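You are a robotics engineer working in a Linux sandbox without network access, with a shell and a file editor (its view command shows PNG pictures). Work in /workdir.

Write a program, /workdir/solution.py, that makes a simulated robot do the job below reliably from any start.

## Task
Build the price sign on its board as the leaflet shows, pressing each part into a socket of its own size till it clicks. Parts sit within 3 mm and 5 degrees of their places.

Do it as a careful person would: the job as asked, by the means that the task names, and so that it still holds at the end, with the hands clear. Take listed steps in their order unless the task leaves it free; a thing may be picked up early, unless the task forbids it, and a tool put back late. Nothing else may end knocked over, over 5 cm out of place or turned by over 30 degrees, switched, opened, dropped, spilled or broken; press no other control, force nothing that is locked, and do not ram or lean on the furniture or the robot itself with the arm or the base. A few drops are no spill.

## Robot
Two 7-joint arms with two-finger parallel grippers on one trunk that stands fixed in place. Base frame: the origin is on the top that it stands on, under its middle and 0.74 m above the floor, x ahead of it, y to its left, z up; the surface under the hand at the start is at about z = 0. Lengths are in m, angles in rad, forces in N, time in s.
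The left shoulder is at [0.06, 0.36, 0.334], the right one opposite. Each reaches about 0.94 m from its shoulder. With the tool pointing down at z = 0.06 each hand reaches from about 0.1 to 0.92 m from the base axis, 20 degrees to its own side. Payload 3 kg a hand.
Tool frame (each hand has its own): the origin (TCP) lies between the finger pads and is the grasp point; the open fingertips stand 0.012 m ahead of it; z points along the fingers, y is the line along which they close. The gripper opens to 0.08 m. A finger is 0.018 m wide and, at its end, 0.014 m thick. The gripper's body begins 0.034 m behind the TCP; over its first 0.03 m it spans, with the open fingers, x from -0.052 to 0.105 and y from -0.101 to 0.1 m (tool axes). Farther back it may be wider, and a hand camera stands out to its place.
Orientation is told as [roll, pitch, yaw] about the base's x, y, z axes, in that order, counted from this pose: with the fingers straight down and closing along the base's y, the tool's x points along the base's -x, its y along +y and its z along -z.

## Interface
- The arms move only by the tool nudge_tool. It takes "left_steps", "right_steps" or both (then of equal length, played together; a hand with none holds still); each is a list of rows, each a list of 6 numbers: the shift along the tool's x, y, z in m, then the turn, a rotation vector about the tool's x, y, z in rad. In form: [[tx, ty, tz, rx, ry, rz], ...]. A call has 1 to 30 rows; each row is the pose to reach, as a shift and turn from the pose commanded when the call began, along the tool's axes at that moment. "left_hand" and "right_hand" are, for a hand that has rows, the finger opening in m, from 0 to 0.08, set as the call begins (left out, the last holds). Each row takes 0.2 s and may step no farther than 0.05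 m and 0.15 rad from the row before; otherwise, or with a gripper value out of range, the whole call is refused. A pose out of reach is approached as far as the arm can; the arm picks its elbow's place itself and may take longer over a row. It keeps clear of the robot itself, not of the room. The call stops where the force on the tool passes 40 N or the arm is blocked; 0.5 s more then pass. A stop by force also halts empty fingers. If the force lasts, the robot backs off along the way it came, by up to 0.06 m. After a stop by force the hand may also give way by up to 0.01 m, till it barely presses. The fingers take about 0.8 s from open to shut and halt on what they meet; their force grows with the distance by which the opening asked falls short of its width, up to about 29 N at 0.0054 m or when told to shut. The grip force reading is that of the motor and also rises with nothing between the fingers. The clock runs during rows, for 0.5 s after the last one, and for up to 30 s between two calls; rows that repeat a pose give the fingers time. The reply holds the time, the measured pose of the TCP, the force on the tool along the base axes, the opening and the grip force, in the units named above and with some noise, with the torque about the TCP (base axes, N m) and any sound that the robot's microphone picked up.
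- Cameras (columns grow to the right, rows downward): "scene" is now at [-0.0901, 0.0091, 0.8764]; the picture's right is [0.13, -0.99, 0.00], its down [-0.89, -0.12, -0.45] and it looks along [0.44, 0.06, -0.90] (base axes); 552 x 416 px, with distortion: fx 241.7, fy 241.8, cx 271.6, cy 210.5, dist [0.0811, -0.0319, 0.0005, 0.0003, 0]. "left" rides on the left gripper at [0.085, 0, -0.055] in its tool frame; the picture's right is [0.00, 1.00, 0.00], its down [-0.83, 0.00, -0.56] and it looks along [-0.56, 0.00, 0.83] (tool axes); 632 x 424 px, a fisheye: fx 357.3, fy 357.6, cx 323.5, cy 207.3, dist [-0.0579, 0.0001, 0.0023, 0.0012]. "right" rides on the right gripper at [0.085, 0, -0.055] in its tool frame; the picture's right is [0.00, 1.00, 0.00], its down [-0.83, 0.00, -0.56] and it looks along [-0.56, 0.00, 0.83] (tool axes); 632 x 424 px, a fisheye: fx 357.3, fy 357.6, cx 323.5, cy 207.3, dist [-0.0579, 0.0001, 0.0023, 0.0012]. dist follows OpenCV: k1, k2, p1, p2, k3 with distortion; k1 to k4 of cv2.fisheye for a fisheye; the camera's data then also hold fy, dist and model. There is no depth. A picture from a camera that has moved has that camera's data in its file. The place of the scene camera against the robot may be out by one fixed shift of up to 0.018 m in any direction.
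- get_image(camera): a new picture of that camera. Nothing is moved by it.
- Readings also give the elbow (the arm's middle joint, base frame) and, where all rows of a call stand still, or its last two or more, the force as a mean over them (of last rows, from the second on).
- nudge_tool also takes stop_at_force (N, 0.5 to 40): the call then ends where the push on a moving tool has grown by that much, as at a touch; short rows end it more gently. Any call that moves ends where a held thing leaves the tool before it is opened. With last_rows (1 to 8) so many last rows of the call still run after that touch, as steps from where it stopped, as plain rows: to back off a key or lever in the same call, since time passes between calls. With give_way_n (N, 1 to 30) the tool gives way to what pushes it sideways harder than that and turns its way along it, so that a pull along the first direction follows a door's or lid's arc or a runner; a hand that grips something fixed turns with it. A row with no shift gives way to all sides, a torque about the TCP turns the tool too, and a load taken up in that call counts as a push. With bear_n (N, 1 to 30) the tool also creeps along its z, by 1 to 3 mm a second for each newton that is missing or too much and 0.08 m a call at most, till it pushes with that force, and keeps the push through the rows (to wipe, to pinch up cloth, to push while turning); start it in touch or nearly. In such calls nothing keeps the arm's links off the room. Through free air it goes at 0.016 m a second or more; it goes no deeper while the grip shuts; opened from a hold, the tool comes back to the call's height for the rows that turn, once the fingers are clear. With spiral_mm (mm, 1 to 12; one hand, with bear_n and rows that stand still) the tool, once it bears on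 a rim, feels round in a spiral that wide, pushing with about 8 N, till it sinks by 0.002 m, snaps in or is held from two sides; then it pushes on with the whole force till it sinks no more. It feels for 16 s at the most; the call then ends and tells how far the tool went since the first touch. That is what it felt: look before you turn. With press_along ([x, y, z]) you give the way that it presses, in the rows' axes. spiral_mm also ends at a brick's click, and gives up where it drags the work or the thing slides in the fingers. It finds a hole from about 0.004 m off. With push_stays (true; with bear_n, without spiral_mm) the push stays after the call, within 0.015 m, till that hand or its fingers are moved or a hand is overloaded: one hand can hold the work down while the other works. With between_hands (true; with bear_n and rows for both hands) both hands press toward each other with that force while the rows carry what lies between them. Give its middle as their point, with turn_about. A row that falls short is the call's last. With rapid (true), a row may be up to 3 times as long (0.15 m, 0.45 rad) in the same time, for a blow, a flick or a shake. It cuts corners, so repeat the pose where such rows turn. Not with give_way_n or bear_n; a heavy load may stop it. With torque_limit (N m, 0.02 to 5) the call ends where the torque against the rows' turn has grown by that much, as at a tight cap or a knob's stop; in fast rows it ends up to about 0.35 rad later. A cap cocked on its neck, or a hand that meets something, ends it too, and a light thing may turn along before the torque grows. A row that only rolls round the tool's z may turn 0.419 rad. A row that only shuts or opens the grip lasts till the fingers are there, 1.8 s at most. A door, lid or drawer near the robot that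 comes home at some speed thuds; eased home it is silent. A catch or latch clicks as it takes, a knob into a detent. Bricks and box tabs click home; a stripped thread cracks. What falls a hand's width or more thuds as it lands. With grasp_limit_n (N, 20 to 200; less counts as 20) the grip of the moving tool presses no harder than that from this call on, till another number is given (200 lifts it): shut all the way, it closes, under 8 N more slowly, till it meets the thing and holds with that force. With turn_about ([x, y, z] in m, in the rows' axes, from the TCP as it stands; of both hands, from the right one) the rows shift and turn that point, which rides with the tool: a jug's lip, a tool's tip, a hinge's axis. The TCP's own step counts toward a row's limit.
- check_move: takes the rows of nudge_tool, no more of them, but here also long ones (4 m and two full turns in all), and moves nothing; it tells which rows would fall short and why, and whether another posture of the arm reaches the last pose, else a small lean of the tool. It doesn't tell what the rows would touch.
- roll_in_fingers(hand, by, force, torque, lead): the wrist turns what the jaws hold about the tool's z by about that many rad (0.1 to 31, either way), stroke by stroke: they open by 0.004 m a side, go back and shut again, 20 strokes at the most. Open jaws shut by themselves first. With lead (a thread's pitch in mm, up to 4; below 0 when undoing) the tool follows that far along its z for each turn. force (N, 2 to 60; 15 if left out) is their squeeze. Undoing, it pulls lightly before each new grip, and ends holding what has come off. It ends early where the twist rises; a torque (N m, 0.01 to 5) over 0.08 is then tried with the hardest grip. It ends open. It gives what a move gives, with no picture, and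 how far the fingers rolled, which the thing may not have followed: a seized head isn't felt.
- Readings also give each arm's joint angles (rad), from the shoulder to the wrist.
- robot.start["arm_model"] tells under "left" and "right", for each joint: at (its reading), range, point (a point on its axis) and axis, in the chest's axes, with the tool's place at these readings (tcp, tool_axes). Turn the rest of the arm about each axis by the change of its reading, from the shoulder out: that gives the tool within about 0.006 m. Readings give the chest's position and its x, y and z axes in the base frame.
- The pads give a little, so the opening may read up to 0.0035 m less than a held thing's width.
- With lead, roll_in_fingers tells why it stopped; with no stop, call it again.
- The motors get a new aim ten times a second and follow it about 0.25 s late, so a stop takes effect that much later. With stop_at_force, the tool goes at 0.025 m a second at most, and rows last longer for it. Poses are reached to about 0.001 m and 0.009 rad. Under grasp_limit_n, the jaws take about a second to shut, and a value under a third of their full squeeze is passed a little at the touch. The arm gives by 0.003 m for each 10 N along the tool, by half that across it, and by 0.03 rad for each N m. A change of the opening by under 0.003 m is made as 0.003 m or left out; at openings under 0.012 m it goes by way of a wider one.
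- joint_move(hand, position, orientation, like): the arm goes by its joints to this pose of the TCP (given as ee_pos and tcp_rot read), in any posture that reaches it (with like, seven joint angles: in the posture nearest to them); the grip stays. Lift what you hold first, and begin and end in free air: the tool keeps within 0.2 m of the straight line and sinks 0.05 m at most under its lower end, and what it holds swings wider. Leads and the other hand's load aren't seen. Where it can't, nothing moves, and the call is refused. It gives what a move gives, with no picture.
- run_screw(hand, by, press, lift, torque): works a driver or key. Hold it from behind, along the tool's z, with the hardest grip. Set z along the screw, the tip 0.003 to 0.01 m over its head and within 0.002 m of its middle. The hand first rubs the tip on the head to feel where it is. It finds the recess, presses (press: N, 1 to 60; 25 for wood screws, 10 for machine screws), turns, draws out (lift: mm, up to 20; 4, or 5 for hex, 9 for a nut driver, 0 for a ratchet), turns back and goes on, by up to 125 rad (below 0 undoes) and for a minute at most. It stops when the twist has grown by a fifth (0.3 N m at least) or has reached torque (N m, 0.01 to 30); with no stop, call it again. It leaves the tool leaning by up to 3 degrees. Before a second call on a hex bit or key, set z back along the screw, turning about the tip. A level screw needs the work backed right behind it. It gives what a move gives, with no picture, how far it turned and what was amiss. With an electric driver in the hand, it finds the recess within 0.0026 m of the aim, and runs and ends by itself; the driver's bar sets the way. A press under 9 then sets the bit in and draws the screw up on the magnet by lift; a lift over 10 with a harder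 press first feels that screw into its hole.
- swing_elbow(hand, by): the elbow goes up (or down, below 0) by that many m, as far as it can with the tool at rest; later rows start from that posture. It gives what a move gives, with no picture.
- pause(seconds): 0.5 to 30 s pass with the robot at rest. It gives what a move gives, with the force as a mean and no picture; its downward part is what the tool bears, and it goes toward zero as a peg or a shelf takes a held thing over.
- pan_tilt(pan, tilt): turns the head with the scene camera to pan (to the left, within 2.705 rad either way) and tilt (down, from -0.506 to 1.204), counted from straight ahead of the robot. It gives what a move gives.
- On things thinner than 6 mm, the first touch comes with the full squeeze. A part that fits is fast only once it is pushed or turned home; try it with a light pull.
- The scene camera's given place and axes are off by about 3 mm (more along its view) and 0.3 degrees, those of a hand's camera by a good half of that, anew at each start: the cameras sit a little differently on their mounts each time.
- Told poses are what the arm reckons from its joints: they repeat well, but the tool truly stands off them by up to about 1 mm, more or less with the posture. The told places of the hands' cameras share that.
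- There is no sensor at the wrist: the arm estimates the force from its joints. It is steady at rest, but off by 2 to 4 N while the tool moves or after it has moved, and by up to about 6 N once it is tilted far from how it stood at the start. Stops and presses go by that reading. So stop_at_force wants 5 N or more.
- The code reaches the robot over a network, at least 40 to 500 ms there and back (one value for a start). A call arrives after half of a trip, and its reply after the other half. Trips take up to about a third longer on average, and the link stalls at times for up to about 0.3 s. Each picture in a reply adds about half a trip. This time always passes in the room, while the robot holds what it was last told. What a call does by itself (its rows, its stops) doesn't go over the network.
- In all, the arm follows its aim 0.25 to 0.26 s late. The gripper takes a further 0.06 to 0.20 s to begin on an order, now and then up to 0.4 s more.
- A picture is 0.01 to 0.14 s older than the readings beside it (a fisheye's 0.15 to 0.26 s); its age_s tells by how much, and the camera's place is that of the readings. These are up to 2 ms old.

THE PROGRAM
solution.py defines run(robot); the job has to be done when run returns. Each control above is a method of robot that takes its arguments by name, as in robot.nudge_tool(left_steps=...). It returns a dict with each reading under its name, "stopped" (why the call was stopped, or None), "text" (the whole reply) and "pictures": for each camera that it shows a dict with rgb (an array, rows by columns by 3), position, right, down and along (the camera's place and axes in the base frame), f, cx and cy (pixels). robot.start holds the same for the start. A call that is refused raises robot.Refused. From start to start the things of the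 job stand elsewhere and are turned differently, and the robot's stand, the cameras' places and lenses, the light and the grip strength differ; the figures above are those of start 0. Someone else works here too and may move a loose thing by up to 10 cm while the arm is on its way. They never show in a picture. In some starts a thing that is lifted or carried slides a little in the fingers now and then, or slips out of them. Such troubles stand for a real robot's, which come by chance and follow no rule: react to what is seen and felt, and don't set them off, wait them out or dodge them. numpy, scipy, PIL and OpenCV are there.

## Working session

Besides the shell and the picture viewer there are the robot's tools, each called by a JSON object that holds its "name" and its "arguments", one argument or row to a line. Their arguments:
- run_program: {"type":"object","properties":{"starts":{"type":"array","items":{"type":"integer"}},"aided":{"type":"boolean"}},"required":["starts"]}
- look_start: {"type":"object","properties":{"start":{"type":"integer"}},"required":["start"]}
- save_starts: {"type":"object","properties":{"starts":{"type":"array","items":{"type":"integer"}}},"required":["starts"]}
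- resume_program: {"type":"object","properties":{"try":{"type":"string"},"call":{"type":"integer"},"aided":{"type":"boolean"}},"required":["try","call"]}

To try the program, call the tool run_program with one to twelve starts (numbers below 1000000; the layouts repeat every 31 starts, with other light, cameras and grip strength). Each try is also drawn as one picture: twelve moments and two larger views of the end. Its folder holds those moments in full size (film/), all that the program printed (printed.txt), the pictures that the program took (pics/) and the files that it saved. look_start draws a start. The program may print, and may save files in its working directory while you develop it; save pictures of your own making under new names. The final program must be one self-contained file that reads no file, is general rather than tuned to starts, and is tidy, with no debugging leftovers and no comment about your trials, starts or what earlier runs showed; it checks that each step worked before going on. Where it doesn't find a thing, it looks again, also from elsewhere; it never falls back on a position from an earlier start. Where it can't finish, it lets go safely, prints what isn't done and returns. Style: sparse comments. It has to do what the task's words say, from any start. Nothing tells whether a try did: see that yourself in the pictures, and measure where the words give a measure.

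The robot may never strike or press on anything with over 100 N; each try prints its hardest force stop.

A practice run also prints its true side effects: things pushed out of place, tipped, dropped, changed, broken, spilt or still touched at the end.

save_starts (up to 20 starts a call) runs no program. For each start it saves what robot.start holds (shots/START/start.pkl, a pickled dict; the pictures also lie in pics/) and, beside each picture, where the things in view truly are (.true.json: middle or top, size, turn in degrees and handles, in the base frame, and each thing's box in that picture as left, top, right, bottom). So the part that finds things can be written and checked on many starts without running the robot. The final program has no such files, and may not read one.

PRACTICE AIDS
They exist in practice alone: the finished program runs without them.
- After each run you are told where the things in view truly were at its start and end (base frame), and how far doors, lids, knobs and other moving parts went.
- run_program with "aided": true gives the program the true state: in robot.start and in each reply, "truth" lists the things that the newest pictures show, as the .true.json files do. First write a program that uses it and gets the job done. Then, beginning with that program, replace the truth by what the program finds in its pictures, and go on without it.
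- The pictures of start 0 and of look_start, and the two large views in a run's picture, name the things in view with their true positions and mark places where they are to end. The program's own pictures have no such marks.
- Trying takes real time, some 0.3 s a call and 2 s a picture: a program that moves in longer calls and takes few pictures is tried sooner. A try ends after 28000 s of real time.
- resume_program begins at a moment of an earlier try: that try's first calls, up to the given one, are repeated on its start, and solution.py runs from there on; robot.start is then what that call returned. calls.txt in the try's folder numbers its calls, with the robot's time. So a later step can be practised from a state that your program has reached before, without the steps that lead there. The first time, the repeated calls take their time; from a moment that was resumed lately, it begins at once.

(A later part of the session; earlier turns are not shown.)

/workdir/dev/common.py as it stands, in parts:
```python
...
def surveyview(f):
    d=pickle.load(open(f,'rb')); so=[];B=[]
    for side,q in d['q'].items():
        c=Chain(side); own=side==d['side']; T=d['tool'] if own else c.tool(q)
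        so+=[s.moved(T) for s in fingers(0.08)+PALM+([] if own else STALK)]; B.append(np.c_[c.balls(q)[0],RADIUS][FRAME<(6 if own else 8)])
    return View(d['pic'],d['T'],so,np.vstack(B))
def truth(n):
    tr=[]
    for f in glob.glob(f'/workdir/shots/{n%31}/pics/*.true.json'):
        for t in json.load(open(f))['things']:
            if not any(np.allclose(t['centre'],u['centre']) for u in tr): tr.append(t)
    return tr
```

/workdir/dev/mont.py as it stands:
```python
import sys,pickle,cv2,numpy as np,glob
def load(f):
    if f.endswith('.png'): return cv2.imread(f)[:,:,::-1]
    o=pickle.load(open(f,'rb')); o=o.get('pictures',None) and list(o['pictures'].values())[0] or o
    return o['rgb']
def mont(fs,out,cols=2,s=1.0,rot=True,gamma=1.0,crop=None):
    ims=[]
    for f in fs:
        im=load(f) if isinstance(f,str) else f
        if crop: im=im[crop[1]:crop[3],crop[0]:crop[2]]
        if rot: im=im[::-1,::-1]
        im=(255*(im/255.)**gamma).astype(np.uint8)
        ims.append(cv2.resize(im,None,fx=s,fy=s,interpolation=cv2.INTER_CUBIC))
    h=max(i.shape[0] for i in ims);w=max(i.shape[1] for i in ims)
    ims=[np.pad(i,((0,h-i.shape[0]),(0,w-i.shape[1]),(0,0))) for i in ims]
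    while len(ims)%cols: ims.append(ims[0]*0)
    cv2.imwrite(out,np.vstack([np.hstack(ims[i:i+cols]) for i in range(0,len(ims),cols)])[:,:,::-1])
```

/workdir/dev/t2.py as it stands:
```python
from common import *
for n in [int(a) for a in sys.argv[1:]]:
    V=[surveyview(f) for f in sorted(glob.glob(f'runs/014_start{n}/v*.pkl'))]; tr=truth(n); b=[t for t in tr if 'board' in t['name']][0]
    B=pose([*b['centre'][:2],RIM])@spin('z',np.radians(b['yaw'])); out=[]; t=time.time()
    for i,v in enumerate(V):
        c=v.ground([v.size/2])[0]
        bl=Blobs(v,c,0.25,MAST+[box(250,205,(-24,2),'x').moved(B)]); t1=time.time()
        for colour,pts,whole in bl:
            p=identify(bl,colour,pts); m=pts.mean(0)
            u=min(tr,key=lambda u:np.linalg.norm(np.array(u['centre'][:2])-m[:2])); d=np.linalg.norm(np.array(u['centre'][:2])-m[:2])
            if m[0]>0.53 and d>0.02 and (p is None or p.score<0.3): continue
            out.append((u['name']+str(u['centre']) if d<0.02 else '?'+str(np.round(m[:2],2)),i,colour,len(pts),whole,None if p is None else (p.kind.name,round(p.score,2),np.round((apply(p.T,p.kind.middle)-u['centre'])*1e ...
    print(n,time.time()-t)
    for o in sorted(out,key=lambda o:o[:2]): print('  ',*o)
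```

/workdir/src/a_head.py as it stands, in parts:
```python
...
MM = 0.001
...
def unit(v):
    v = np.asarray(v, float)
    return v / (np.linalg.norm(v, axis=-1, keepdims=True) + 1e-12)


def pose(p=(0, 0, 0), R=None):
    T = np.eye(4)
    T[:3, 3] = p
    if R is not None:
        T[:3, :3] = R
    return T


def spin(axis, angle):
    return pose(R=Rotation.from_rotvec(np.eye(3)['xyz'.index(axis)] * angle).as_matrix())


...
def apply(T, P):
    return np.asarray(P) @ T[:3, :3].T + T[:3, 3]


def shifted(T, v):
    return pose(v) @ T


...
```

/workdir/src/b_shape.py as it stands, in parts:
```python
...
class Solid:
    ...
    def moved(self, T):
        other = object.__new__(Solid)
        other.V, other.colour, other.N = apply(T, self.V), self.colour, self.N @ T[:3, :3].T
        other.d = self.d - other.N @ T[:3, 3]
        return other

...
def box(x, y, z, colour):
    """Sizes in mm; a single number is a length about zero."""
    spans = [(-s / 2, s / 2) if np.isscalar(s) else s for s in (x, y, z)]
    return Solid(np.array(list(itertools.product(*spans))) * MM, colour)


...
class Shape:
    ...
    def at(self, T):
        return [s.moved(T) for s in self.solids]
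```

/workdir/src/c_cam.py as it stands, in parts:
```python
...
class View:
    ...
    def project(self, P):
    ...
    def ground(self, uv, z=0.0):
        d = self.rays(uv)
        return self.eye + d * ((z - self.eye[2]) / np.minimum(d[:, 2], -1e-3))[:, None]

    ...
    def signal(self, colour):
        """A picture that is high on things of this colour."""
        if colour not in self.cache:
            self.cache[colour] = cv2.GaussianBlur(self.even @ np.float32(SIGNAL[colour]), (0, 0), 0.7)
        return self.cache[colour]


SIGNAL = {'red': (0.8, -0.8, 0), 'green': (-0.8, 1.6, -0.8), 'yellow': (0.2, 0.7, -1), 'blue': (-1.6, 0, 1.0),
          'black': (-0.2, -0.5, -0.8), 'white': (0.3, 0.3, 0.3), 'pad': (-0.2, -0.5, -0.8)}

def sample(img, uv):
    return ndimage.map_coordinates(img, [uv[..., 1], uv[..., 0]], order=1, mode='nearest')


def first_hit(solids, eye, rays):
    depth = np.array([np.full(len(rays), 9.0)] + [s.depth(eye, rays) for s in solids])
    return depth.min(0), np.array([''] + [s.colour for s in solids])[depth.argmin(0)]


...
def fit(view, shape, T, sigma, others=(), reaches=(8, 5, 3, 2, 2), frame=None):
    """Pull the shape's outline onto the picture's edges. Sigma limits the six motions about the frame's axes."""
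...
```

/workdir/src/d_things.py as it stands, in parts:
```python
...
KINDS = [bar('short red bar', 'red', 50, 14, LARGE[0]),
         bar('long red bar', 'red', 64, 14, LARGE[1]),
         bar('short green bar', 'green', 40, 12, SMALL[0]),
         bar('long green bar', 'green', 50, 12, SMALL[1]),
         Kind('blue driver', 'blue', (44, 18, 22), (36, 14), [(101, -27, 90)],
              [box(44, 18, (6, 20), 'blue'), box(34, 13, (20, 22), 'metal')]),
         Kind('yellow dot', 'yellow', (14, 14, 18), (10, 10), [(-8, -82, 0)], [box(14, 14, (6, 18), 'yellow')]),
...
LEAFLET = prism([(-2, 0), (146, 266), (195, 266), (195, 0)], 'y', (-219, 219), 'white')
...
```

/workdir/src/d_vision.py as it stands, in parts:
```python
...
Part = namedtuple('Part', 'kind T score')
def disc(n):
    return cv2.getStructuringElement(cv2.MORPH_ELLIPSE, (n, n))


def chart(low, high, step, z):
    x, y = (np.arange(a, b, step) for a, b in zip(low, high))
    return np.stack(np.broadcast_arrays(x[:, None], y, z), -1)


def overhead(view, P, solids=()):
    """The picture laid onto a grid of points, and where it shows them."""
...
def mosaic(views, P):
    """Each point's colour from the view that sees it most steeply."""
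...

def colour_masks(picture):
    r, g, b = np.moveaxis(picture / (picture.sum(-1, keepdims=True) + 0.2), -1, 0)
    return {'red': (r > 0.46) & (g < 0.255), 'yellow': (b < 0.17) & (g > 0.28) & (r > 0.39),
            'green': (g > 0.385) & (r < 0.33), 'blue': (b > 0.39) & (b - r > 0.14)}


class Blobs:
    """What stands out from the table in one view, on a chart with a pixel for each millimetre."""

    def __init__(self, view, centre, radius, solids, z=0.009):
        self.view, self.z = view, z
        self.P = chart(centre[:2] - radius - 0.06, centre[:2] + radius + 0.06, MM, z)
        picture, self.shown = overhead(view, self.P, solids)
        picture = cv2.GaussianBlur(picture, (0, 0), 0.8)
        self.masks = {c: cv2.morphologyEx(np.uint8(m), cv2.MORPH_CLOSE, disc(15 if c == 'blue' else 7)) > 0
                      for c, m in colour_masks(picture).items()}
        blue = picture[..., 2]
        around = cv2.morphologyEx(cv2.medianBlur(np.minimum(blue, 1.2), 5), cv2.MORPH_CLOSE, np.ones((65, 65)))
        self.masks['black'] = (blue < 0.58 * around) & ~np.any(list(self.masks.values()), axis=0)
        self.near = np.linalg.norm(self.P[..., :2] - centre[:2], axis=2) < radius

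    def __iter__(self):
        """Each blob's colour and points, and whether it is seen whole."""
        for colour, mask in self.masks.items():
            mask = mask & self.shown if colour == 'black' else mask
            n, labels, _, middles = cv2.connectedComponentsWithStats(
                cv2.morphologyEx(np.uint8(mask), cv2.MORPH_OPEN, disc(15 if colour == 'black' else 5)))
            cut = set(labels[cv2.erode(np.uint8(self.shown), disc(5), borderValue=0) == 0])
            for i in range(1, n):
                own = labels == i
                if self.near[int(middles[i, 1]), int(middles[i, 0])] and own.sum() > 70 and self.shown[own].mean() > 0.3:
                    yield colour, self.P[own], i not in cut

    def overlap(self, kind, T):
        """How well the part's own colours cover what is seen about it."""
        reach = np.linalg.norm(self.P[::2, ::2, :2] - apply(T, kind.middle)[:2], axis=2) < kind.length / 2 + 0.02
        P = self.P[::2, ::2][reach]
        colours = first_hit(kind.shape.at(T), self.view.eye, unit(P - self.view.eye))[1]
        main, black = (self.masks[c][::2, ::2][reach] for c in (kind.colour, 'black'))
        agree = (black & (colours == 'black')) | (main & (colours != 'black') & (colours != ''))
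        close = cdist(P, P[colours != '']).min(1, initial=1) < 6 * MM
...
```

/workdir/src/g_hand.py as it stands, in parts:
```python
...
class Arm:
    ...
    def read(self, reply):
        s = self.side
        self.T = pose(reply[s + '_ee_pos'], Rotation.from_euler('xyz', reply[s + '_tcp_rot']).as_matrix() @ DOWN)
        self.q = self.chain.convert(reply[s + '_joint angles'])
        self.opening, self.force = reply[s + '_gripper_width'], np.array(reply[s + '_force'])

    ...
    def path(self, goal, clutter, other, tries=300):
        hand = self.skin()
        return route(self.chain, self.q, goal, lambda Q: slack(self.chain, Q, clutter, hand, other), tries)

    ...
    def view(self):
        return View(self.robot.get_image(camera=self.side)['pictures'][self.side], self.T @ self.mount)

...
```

View /workdir/dev/m0.png

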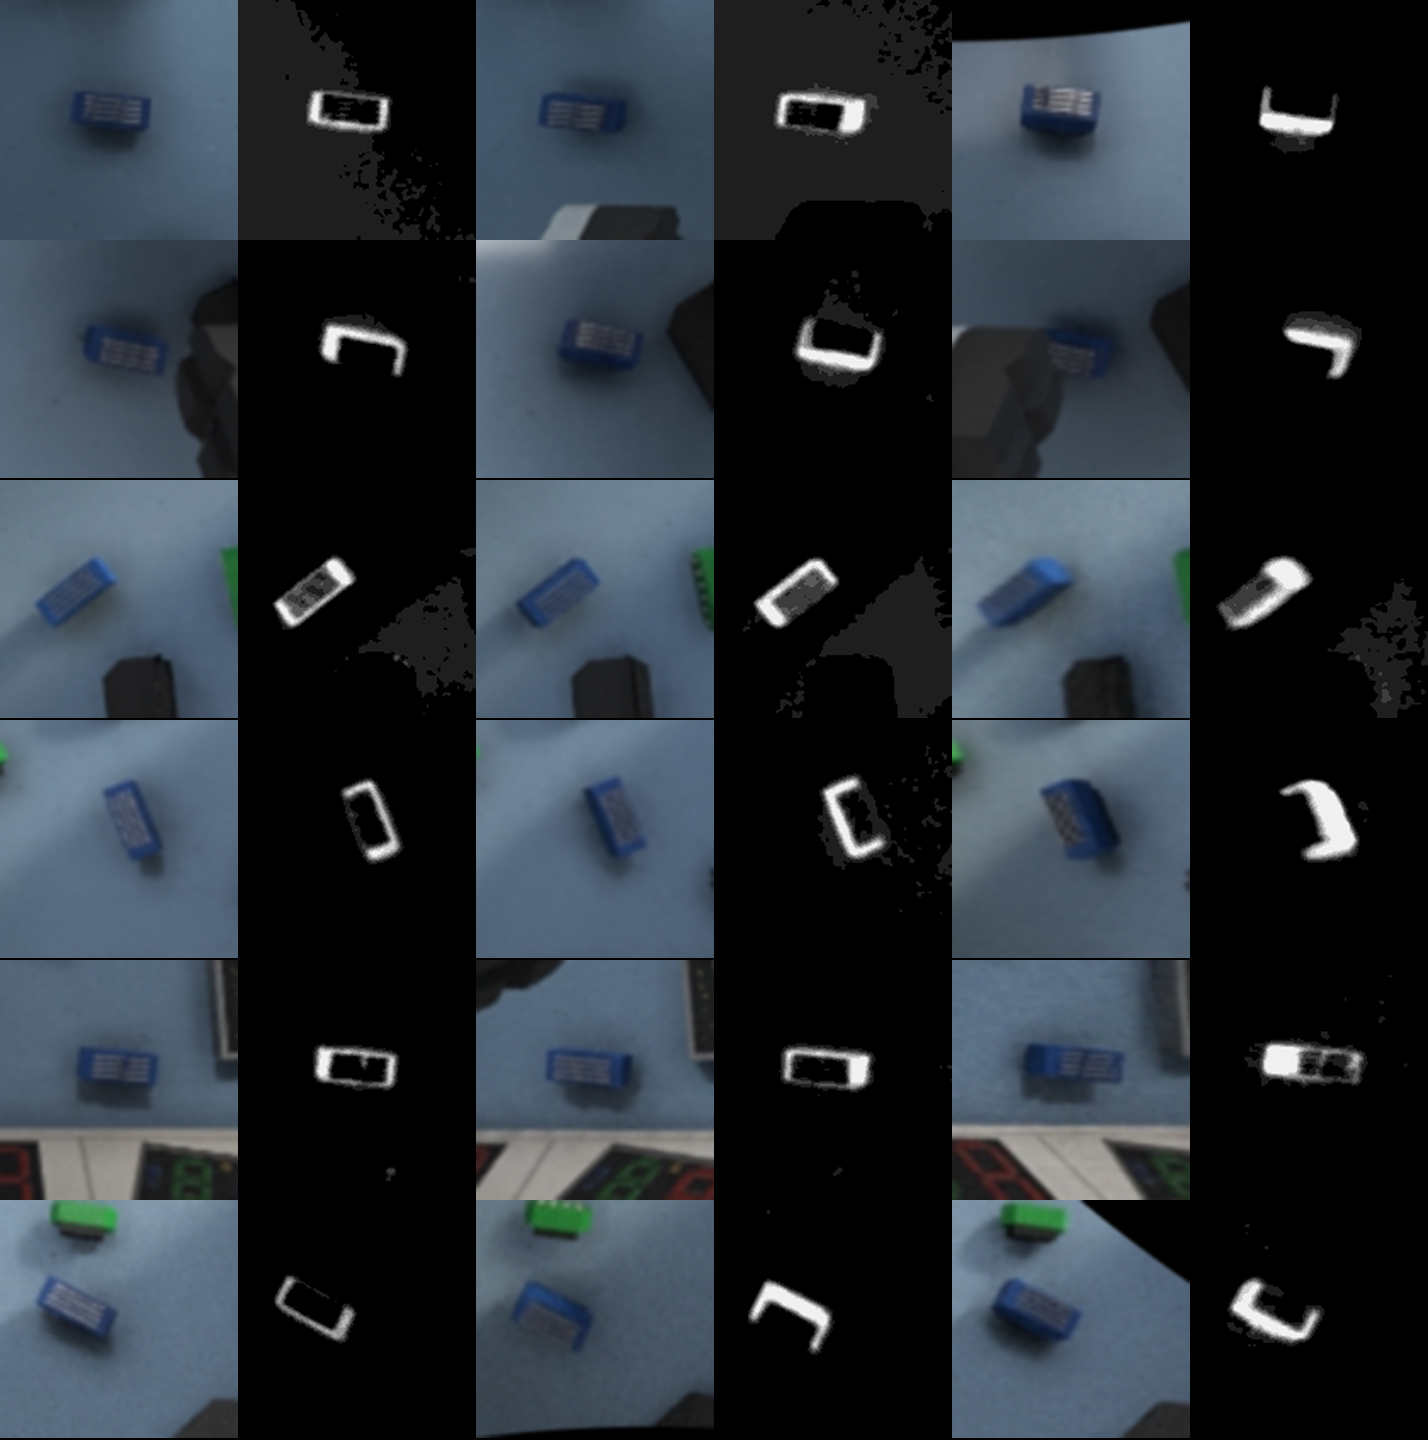

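```bash
cd /workdir; python3 - <<'EOF'
s=open('src/d_vision.py').read()
a=s.index('def colour_masks')
s=s[:a]+'''def colour_masks(picture):
    r, g, b = np.moveaxis(chroma(picture), -1, 0)
    masks = {'red': (r > 0.46) & (g < 0.255), 'yellow': (b < 0.17) & (g > 0.28) & (r > 0.39),
             'green': (g > 0.385) & (r < 0.33), 'blue': (b - r > 0.1) & (g < 0.35)}
    masks = {c: cv2.morphologyEx(np.uint8(m), cv2.MORPH_CLOSE, disc(9 if c == 'blue' else 5)) for c, m in masks.items()}
    for border in cv2.findContours(masks['blue'], cv2.RETR_EXTERNAL, cv2.CHAIN_APPROX_SIMPLE)[0]:
        cv2.fillConvexPoly(masks['blue'], cv2.convexHull(border), 1)
    masks = {c: m > 0 for c, m in masks.items()}
    blue = picture[..., 2]
    around = cv2.morphologyEx(cv2.medianBlur(np.minimum(blue, 1.2), 5), cv2.MORPH_CLOSE, np.ones((65, 65)))
    return {**masks, 'black': (blue < 0.58 * around) & ~np.any(list(masks.values()), axis=0)}


class Blobs:
    """What stands out from the table in one view, on a chart with a pixel for each millimetre."""

    def __init__(self, view, centre, radius, solids, floor=0.0):
        self.view, self.floor = view, floor
        self.P = chart(centre[:2] - radius - 0.06, centre[:2] + radius + 0.06, MM, floor + 0.009)
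        picture, self.shown = overhead(view, self.P, solids)
        self.masks = colour_masks(cv2.GaussianBlur(picture, (0, 0), 0.8))
        self.near = np.linalg.norm(self.P[..., :2] - centre[:2], axis=2) < radius

    def __iter__(self):
        """Each blob's colour and points, and whether it is seen whole."""
        for colour, mask in self.masks.items():
            mask = mask & self.shown if colour == 'black' else mask
            n, labels, _, middles = cv2.connectedComponentsWithStats(
                cv2.morphologyEx(np.uint8(mask), cv2.MORPH_OPEN, disc(15 if colour == 'black' else 5)))
            cut = set(labels[cv2.erode(np.uint8(self.shown), disc(5), borderValue=0) == 0])
            for i in range(1, n):
                own = labels == i
                if self.near[int(middles[i, 1]), int(middles[i, 0])] and own.sum() > 70 and self.shown[own].mean() > 0.3:
                    yield colour, self.P[own], i not in cut

    def overlap(self, kind, T):
        """How well the part's own colours cover what is seen about it."""
        P = self.P[::2, ::2]
        reach = (np.linalg.norm(P[..., :2] - apply(T, kind.middle)[:2], axis=2) < kind.length / 2 + 0.03) & self.shown[::2, ::2]
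        colours = first_hit(kind.shape.at(T), self.view.eye, unit(P[reach] - self.view.eye))[1]
        main, black = (self.masks[c][::2, ::2][reach] for c in (kind.colour, 'black'))
        agree = (black & (colours == 'black')) | (main & (colours != 'black') & (colours != ''))
        close = cdist(P[reach], P[reach][colours != '']).min(1, initial=1) < 6 * MM
        return agree.sum() / (((main & close) | (colours != '')).sum() + 1)

    def centred(self, kind, T, points):
        """The pose, shifted so that the part's colour is seen where these points are."""
        V = np.vstack([s.V for s in kind.shape.solids if s.colour == kind.colour])
        for _ in range(2):
            seen = self.view.ground(self.view.project(apply(T, V)), points[0, 2])
            m = cv2.moments(cv2.convexHull(np.float32(seen[:, :2] / MM)))
            T = shifted(T, [*(points.mean(0)[:2] - np.array([m['m10'], m['m01']]) / m['m00'] * MM), 0])
        return T

    def identify(self, colour, points):
        """The part that explains a blob best."""
        spread, axes = np.linalg.eigh(np.cov(points[:, :2].T))
        start = pose([*points.mean(0)[:2], self.floor]) @ spin('z', np.arctan2(axes[1, 1], axes[0, 1]))
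        pixel = np.linalg.norm(points.mean(0) - self.view.eye) / self.view.pic['f']
        guesses = []
        for kind in KINDS:
            if kind.colour != colour or abs(np.sqrt(12 * spread[1]) - kind.length) > 0.025:
                continue
            turns = np.arange(0, 6.2, np.pi / 6 if len(kind.turns) == 4 else np.pi)
            for rest in kind.rests:
                for turn in turns if rest is kind.rests[0] else turns[:len(turns) // len(kind.turns)]:
                    T = self.centred(kind, start @ spin('z', turn) @ rest, points)
                    guesses.append((kind, settle(self.view, kind, T, np.maximum(np.array([4, 2.5, 1.5]) * MM / pixel, 2))))
        guesses = [(kind, settle(self.view, kind, f.T, (3, 2))) for kind, f in sorted(guesses, key=lambda g: -g[1].score)[:4]]
        return max((Part(kind, f.T, f.score * self.overlap(kind, f.T)) for kind, f in guesses), key=lambda p: p.score, default=None)


def settle(view, kind, T, reaches):
    """Fit a part that rests on a level surface."""
    return fit(view, kind.shape, T, [4 * MM, 4 * MM, 0.3 * MM, 0, 0, 0.15], view.solids, reaches, pose(apply(T, kind.middle)))
'''
open('src/d_vision.py','w').write(s)
s=open('src/c_cam.py').read()
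s=s.replace("""            self.cache[colour] = cv2.GaussianBlur(self.even @ np.float32(SIGNAL[colour]), (0, 0), 0.7)""","""            source = chroma(self.tinted) if colour == 'blue' else self.even
            self.cache[colour] = cv2.GaussianBlur(source @ np.float32(SIGNAL[colour]), (0, 0), 0.7)""")
s=s.replace("'blue': (-1.6, 0, 1.0)","'blue': (-2.5, 0, 2.5)")
s=s.replace("def sample(img, uv):","def chroma(picture):\n    return picture / (picture.sum(-1, keepdims=True) + 0.2)\n\n\ndef sample(img, uv):")
open('src/c_cam.py','w').write(s)
s=open('src/d_things.py').read()
s=s.replace("""(44, 18, 22), (36, 14), [(101, -27, 90)],
              [box(44, 18, (6, 20), 'blue'), box(34, 13, (20, 22), 'metal')]""","""(44, 18, 20), (36, 14), [(101, -27, 90)],
              [box(44, 18, (6, 18), 'blue'), box(34, 13, (18, 20), 'metal')]""")
open('src/d_things.py','w').write(s)
s=open('dev/t2.py').read()
s=s.replace("identify(bl,colour,pts)","bl.identify(colour,pts)").replace("MAST+[box","MAST+[LEAFLET.moved(pose([0.53,{3:0,12:0.6,13:0.03,17:0,22:0.235,25:0.077}[n],0])),box").replace("round(p.score,2)","round(float(p.score),2)").replace("round(p.T[2,2],1)","round(float(p.T[2,2]),1)")
s=s.replace("    for o in sorted(out,key=lambda o:o[:2]): print('  ',*o)","""    G={}
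    for o in out: G.setdefault(o[0],[]).append(o)
    for k,g in sorted(G.items()):
        if k[0]!='?' and all(o[5] and k.startswith(o[5][0]) for o in g if o[4] and o[2]!='black') and max(o[5][1] for o in g if o[5])>0.6: continue
        print('  ',k,*[(o[1],o[2],o[3],int(o[4]),o[5] and (o[5][0],o[5][1],o[5][3],o[5][4])) for o in g])""")
open('dev/t2.py','w').write(s)
EOF
python3 dev/t2.py 3 12 13 17 22 25; python3 - <<'EOF'
import sys; sys.path.insert(0,'/workdir/dev')
from common import *
for n in range(31):
    for t in truth(n):
        if n<4 and ('driver' in t['name'] or 'visor' in t['name']): print(n,t)
print({t['name'] for n in range(31) for t in truth(n)})
EOF
```

```text
3 10.515086889266968
   ?[ 0.22 -0.33] (4, 'blue', 1094, 1, ('blue driver', 0.81, 1.0, 85)) (7, 'blue', 925, 1, ('blue driver', 0.76, 1.0, 83))
   ?[ 0.22 -0.34] (6, 'blue', 729, 1, ('blue driver', 0.39, 1.0, 83))
   ?[ 0.31 -0.57] (6, 'black', 550, 1, None)
   ?[ 0.39 -0.56] (6, 'black', 475, 1, None)
   ?[ 0.46 -0.19] (5, 'black', 3107, 1, ('visor', 0.89, -0.2, 22)) (6, 'black', 3417, 1, ('visor', 0.92, -0.2, 22))
   ?[0.13 0.03] (4, 'black', 3189, 1, ('visor', 0.94, -0.2, 58))
   ?[0.14 0.03] (3, 'black', 3126, 1, ('visor', 0.91, -0.2, 58))
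   ?[0.14 0.6 ] (0, 'black', 597, 1, None)
12 9.985559463500977
   ?[ 0.3  -0.02] (7, 'green', 144, 0, ('short green bar', 0.22, -1.0, 92))
   ?[ 0.32 -0.07] (6, 'green', 453, 1, ('long green bar', 0.39, 0.0, -89))
   ?[ 0.33 -0.  ] (7, 'black', 169, 1, None)
   ?[ 0.33 -0.06] (6, 'black', 8310, 0, None)
   ?[ 0.42 -0.01] (6, 'black', 6573, 1, None)
   ?[ 0.49 -0.01] (6, 'black', 5267, 1, None)
   ?[0.25 0.33] (7, 'black', 321, 0, None)
   ?[0.29 0.02] (7, 'black', 484, 1, None)
   ?[0.29 0.27] (4, 'blue', 685, 0, ('blue driver', 0.23, 1.0, 60)) (5, 'blue', 1037, 1, ('blue driver', 0.61, 1.0, 76)) (6, 'blue', 1083, 1, ('blue driver', 0.54, 1.0, 79)) (7, 'blue', 1046, 1, ('blue driver', 0.71, 1.0, 78))
   ?[0.29 0.34] (4, 'black', 3172, 1, ('visor', 0.9, -0.2, 31)) (5, 'black', 3161, 1, ('visor', 0.86, -0.2, 30))
   ?[0.3  0.12] (6, 'black', 598, 1, None)
   ?[0.38 0.13] (6, 'black', 498, 1, None)
   ?[0.57 0.94] (1, 'black', 3039, 1, ('visor', 0.94, -0.2, 161))
   ?[0.6  0.01] (6, 'black', 1826, 0, ('visor', 0.48, -0.2, 78))
13 8.838566780090332
   ?[ 0.3  -0.58] (6, 'black', 269, 1, None)
   ?[ 0.38 -0.57] (6, 'black', 199, 1, None)
   ?[ 0.47 -0.28] (5, 'blue', 891, 1, ('blue driver', 0.9, 1.0, 127)) (6, 'blue', 966, 1, ('blue driver', 0.81, 1.0, 127))
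   ?[ 0.55 -0.24] (5, 'black', 2979, 1, ('visor', 0.94, -0.2, 6))
   ?[0.19 0.6 ] (0, 'black', 1983, 0, None)
   ?[0.36 0.6 ] (1, 'black', 6465, 0, None)
   ?[0.44 0.18] (1, 'black', 3222, 1, ('visor', 0.81, -0.2, -93)) (2, 'black', 3280, 1, ('visor', 0.84, -0.2, -93))
17 10.335261821746826
   ?[ 0.15 -0.39] (7, 'black', 386, 0, None)
   ?[ 0.44 -0.16] (5, 'blue', 897, 1, ('blue driver', 0.69, 1.0, -158)) (6, 'blue', 1039, 1, ('blue driver', 0.65, 1.0, -158))
   ?[ 0.49 -0.06] (5, 'black', 2975, 0, ('visor', 0.94, -0.2, -137))
   ?[0.14 0.6 ] (0, 'black', 560, 1, None)
   ?[0.17 0.73] (0, 'blue', 5348, 1, None)
   ?[0.22 0.4 ] (3, 'black', 465, 1, None)
   ?[0.24 0.6 ] (1, 'black', 1383, 1, ('visor', 0.38, 1.0, -180))
   ?[0.24 0.71] (0, 'black', 169, 0, None)
   ?[0.28 0.6 ] (0, 'black', 3702, 1, None)
   ?[0.4  0.71] (1, 'yellow', 468, 1, ('yellow dot', 0.29, 0.0, 18))
   ?[0.41 0.73] (1, 'black', 2177, 1, ('visor', 0.28, -0.2, -14))
   ?[0.47 0.1 ] (2, 'black', 3206, 1, ('visor', 0.84, -0.2, -105)) (5, 'black', 3227, 1, ('visor', 0.84, -0.2, -105))
   ?[0.48 0.6 ] (1, 'black', 3482, 1, None)
   yellow dot[0.376, 0.24, 0.007] (2, 'yellow', 186, 1, ('yellow dot', 0.6, 0.0, 55)) (3, 'yellow', 215, 1, ('yellow dot', 0.58, 0.0, 65))
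22 9.835262298583984
   ?[ 0.3  -0.28] (6, 'black', 547, 1, None)
   ?[ 0.33 -0.38] (6, 'blue', 1217, 1, ('blue driver', 0.27, 0.0, 148))
   ?[ 0.38 -0.27] (6, 'black', 470, 1, None)
   ?[ 0.41 -0.41] (6, 'black', 6193, 1, None)
   ?[ 0.49 -0.41] (6, 'black', 5898, 1, None)
   ?[0.19 0.2 ] (4, 'black', 3148, 1, ('visor', 0.88, -0.2, -51))
   ?[0.19 0.21] (3, 'black', 3492, 1, ('visor', 0.83, -0.2, -51))
   ?[0.19 0.89] (0, 'black', 2569, 0, None)
   ?[0.32 0.5 ] (3, 'black', 1862, 0, None)
   ?[0.33 0.51] (1, 'black', 3147, 1, ('visor', 0.93, -0.2, 85)) (2, 'black', 3206, 1, ('visor', 0.95, -0.2, 85))
   ?[0.33 0.53] (0, 'black', 1640, 0, None)
   ?[0.5  0.19] (2, 'blue', 1012, 1, ('blue driver', 0.79, 1.0, 85)) (5, 'blue', 934, 1, ('blue driver', 0.81, 1.0, 84))
25 10.067372798919678
   ?[ 0.29 -0.47] (6, 'black', 1550, 1, None) (7, 'black', 727, 1, None)
   ?[ 0.46 -0.07] (2, 'black', 3036, 1, ('visor', 0.89, -0.2, -47)) (5, 'black', 2955, 1, ('visor', 0.95, -0.2, -46))
   ?[ 0.49 -0.6 ] (6, 'black', 3823, 0, ('visor', 0.34, -0.2, 87))
   ?[0.16 0.7 ] (0, 'black', 3170, 0, None)
   ?[0.17 0.39] (0, 'yellow', 195, 1, ('yellow dot', 0.66, 0.0, 57)) (3, 'yellow', 237, 1, ('yellow dot', 0.42, 0.0, 76))
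   ?[0.39 0.43] (0, 'black', 3301, 0, ('visor', 0.92, -0.2, -137))
   ?[0.39 0.44] (1, 'black', 2937, 1, ('visor', 0.91, -0.2, -138))
{'short green bar', 'sign board', 'short red bar', 'long red bar', 'yellow dot', 'blue driver', 'long green bar'}
```

```bash
cd /workdir; head -c 1800 runs/013_start3/printed.txt; python3 - <<'EOF'
import sys; sys.path.insert(0,'/workdir/dev')
from common import *
for n,(x,y,a) in {3:(.536,0,0),12:(.536,.603,1.4),13:(.544,.03,.7),17:(.536,.003,0),22:(.54,.234,-.7),25:(.538,.077,-.7)}.items():
    V=[surveyview(f) for f in sorted(glob.glob(f'runs/014_start{n}/v*.pkl'))]
    T=pose([x,y,0])@spin('z',np.radians(a)); P=apply(T,chart([0.002,-0.9],[0.022,0.9],0.002,0.0))
    picture,shown=mosaic(V,P)
    pale=np.clip(np.log((picture[..., 0] + 0.05) / (picture[..., 2] + 0.05)) / 0.2, 0, 1) * (picture[..., 0] > 0.45)
    print(n,''.join('?' if not s else str(min(int(p*10),9)) for p,s in zip(pale.mean(0)[::6],shown.all(0)[::6])))
EOF
```

```text
49.8 0.003 {}: p [243.1  65.9  45.1] F [1.5 0.8 2.3] [0.0, 0.09, 0.14] w 13.3 None [] 
52.5 0.0 {'bear_n': 8}: p [243.1  65.7  44.4] F [ 1.3 -0.9  6. ] [0.1, 0.19, 0.2] w 13.3 None [] 
56.2 0.0 {'bear_n': 25, 'spiral_mm': 3}: p [242.   64.1  39.2] F [ 0.2 -0.4  2. ] [0.06, 0.17, -0.04] w 13.3 stopped in row 3 (right hand): it sank and bears again, or is held from two sides; the commanded pose is now the measured one ['the right tool went since the first touch: [-0.001, -0.0017, -0.0052]', 'heard: snap', 'stopped in row 3 (right hand): it sank and bears again, or is held from two sides; the commanded pose is now the measured one'] ['stopped', 'text', 'time', 'the right tool went since the first touch', 'heard', 'stopped in row 3 (right hand)', 'truth', 'pictures']
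57.5 0.0 {}: p [242.   64.1  39.2] F [-0.1 -0.9  1. ] [0.07, 0.17, -0.05] w 13.3 None [] 
59.2 0.0 {'right_hand': 0.022}: p [242.   64.1  39.2] F [0.7 0.2 0.8] [0.08, 0.14, -0.05] w 22.1 None [] 
60.6 -0.03 {}: p [241.9  64.3  69. ] F [-0.7  0.4 -1. ] [0.04, 0.01, -0.11] w 22.1 None [] 
62.9 0.0 {'right_hand': 0.004}: p [241.9  64.3  69. ] F [-0.6  0.4 -0.9] [0.04, 0.02, -0.11] w 4.4 None [] 
64.1 0.018 {}: p [242.3  64.2  50.8] F [-1.1 -0.8  1.5] [0.2, 0.01, 0.02] w 4.4 None [] 
66.8 0.0 {'bear_n': 5}: p [241.9  64.2  48.3] F [-0.1 -2.2  6.5] [0.29, 0.06, 0.07] w 4.4 None [] 
68.1 0.001 {}: p [241.9  64.2  48.3] F [-0.5 -3.8  9.8] [0.28, 0.07, 0.08] w 4.4 None [] 
69.4 0.001 {}: p [241.8  64.3  48.3] F [-1.  -4.6 12.8] [0.25, 0.07, 0.08] w 4.4 None [] 
70.7 0.001 {}: p [241.9  64.3  48.3] F [-1.2 -2.4 14.4] [0.24, 0.1, 0.07] w 4.4 None [] 
72.0 0.001 {}: p [241.9  64.4  48.3] F [-2.  -3.9 18.2] [0.23, 0.08, 0.07] w 4.4 None [] 
73.3 0.001 {}: p [241.9  64.4  48.3] F [-2.3 -4.6 20.7] [0.22, 0.09, 0.06] w 4.4 No3 888888888888888888988998880000000000000000000000000000000099947577889999977899999999999999999000069000000000000000000000001390999999999999999999999999
12 777777778889999985578999999999999900000000000000000000000099954555899999779999999999999999999700000000100000000000000000000000000000109887787888899999
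13 9999984457899999999999933212222223333333321000000000000000999999999989999799999999999999999999000300000000000000000000000000677677778989898787899999??
17 ?????????????????????999910011112233344444443321000000000199699999999999999999999999999999999000000000000000000000000000000000888877778889888788799999
22 777777777787788888888998899999900000000000000000000000000299955579869999967899999999999999999200000079100000000000000000000000000000888888888888888777
25 ???????????77888888888889898444333222100000000000000122113999797898899999799999999999999999993008986500000000000000000000000001?8888888888888888888999
```

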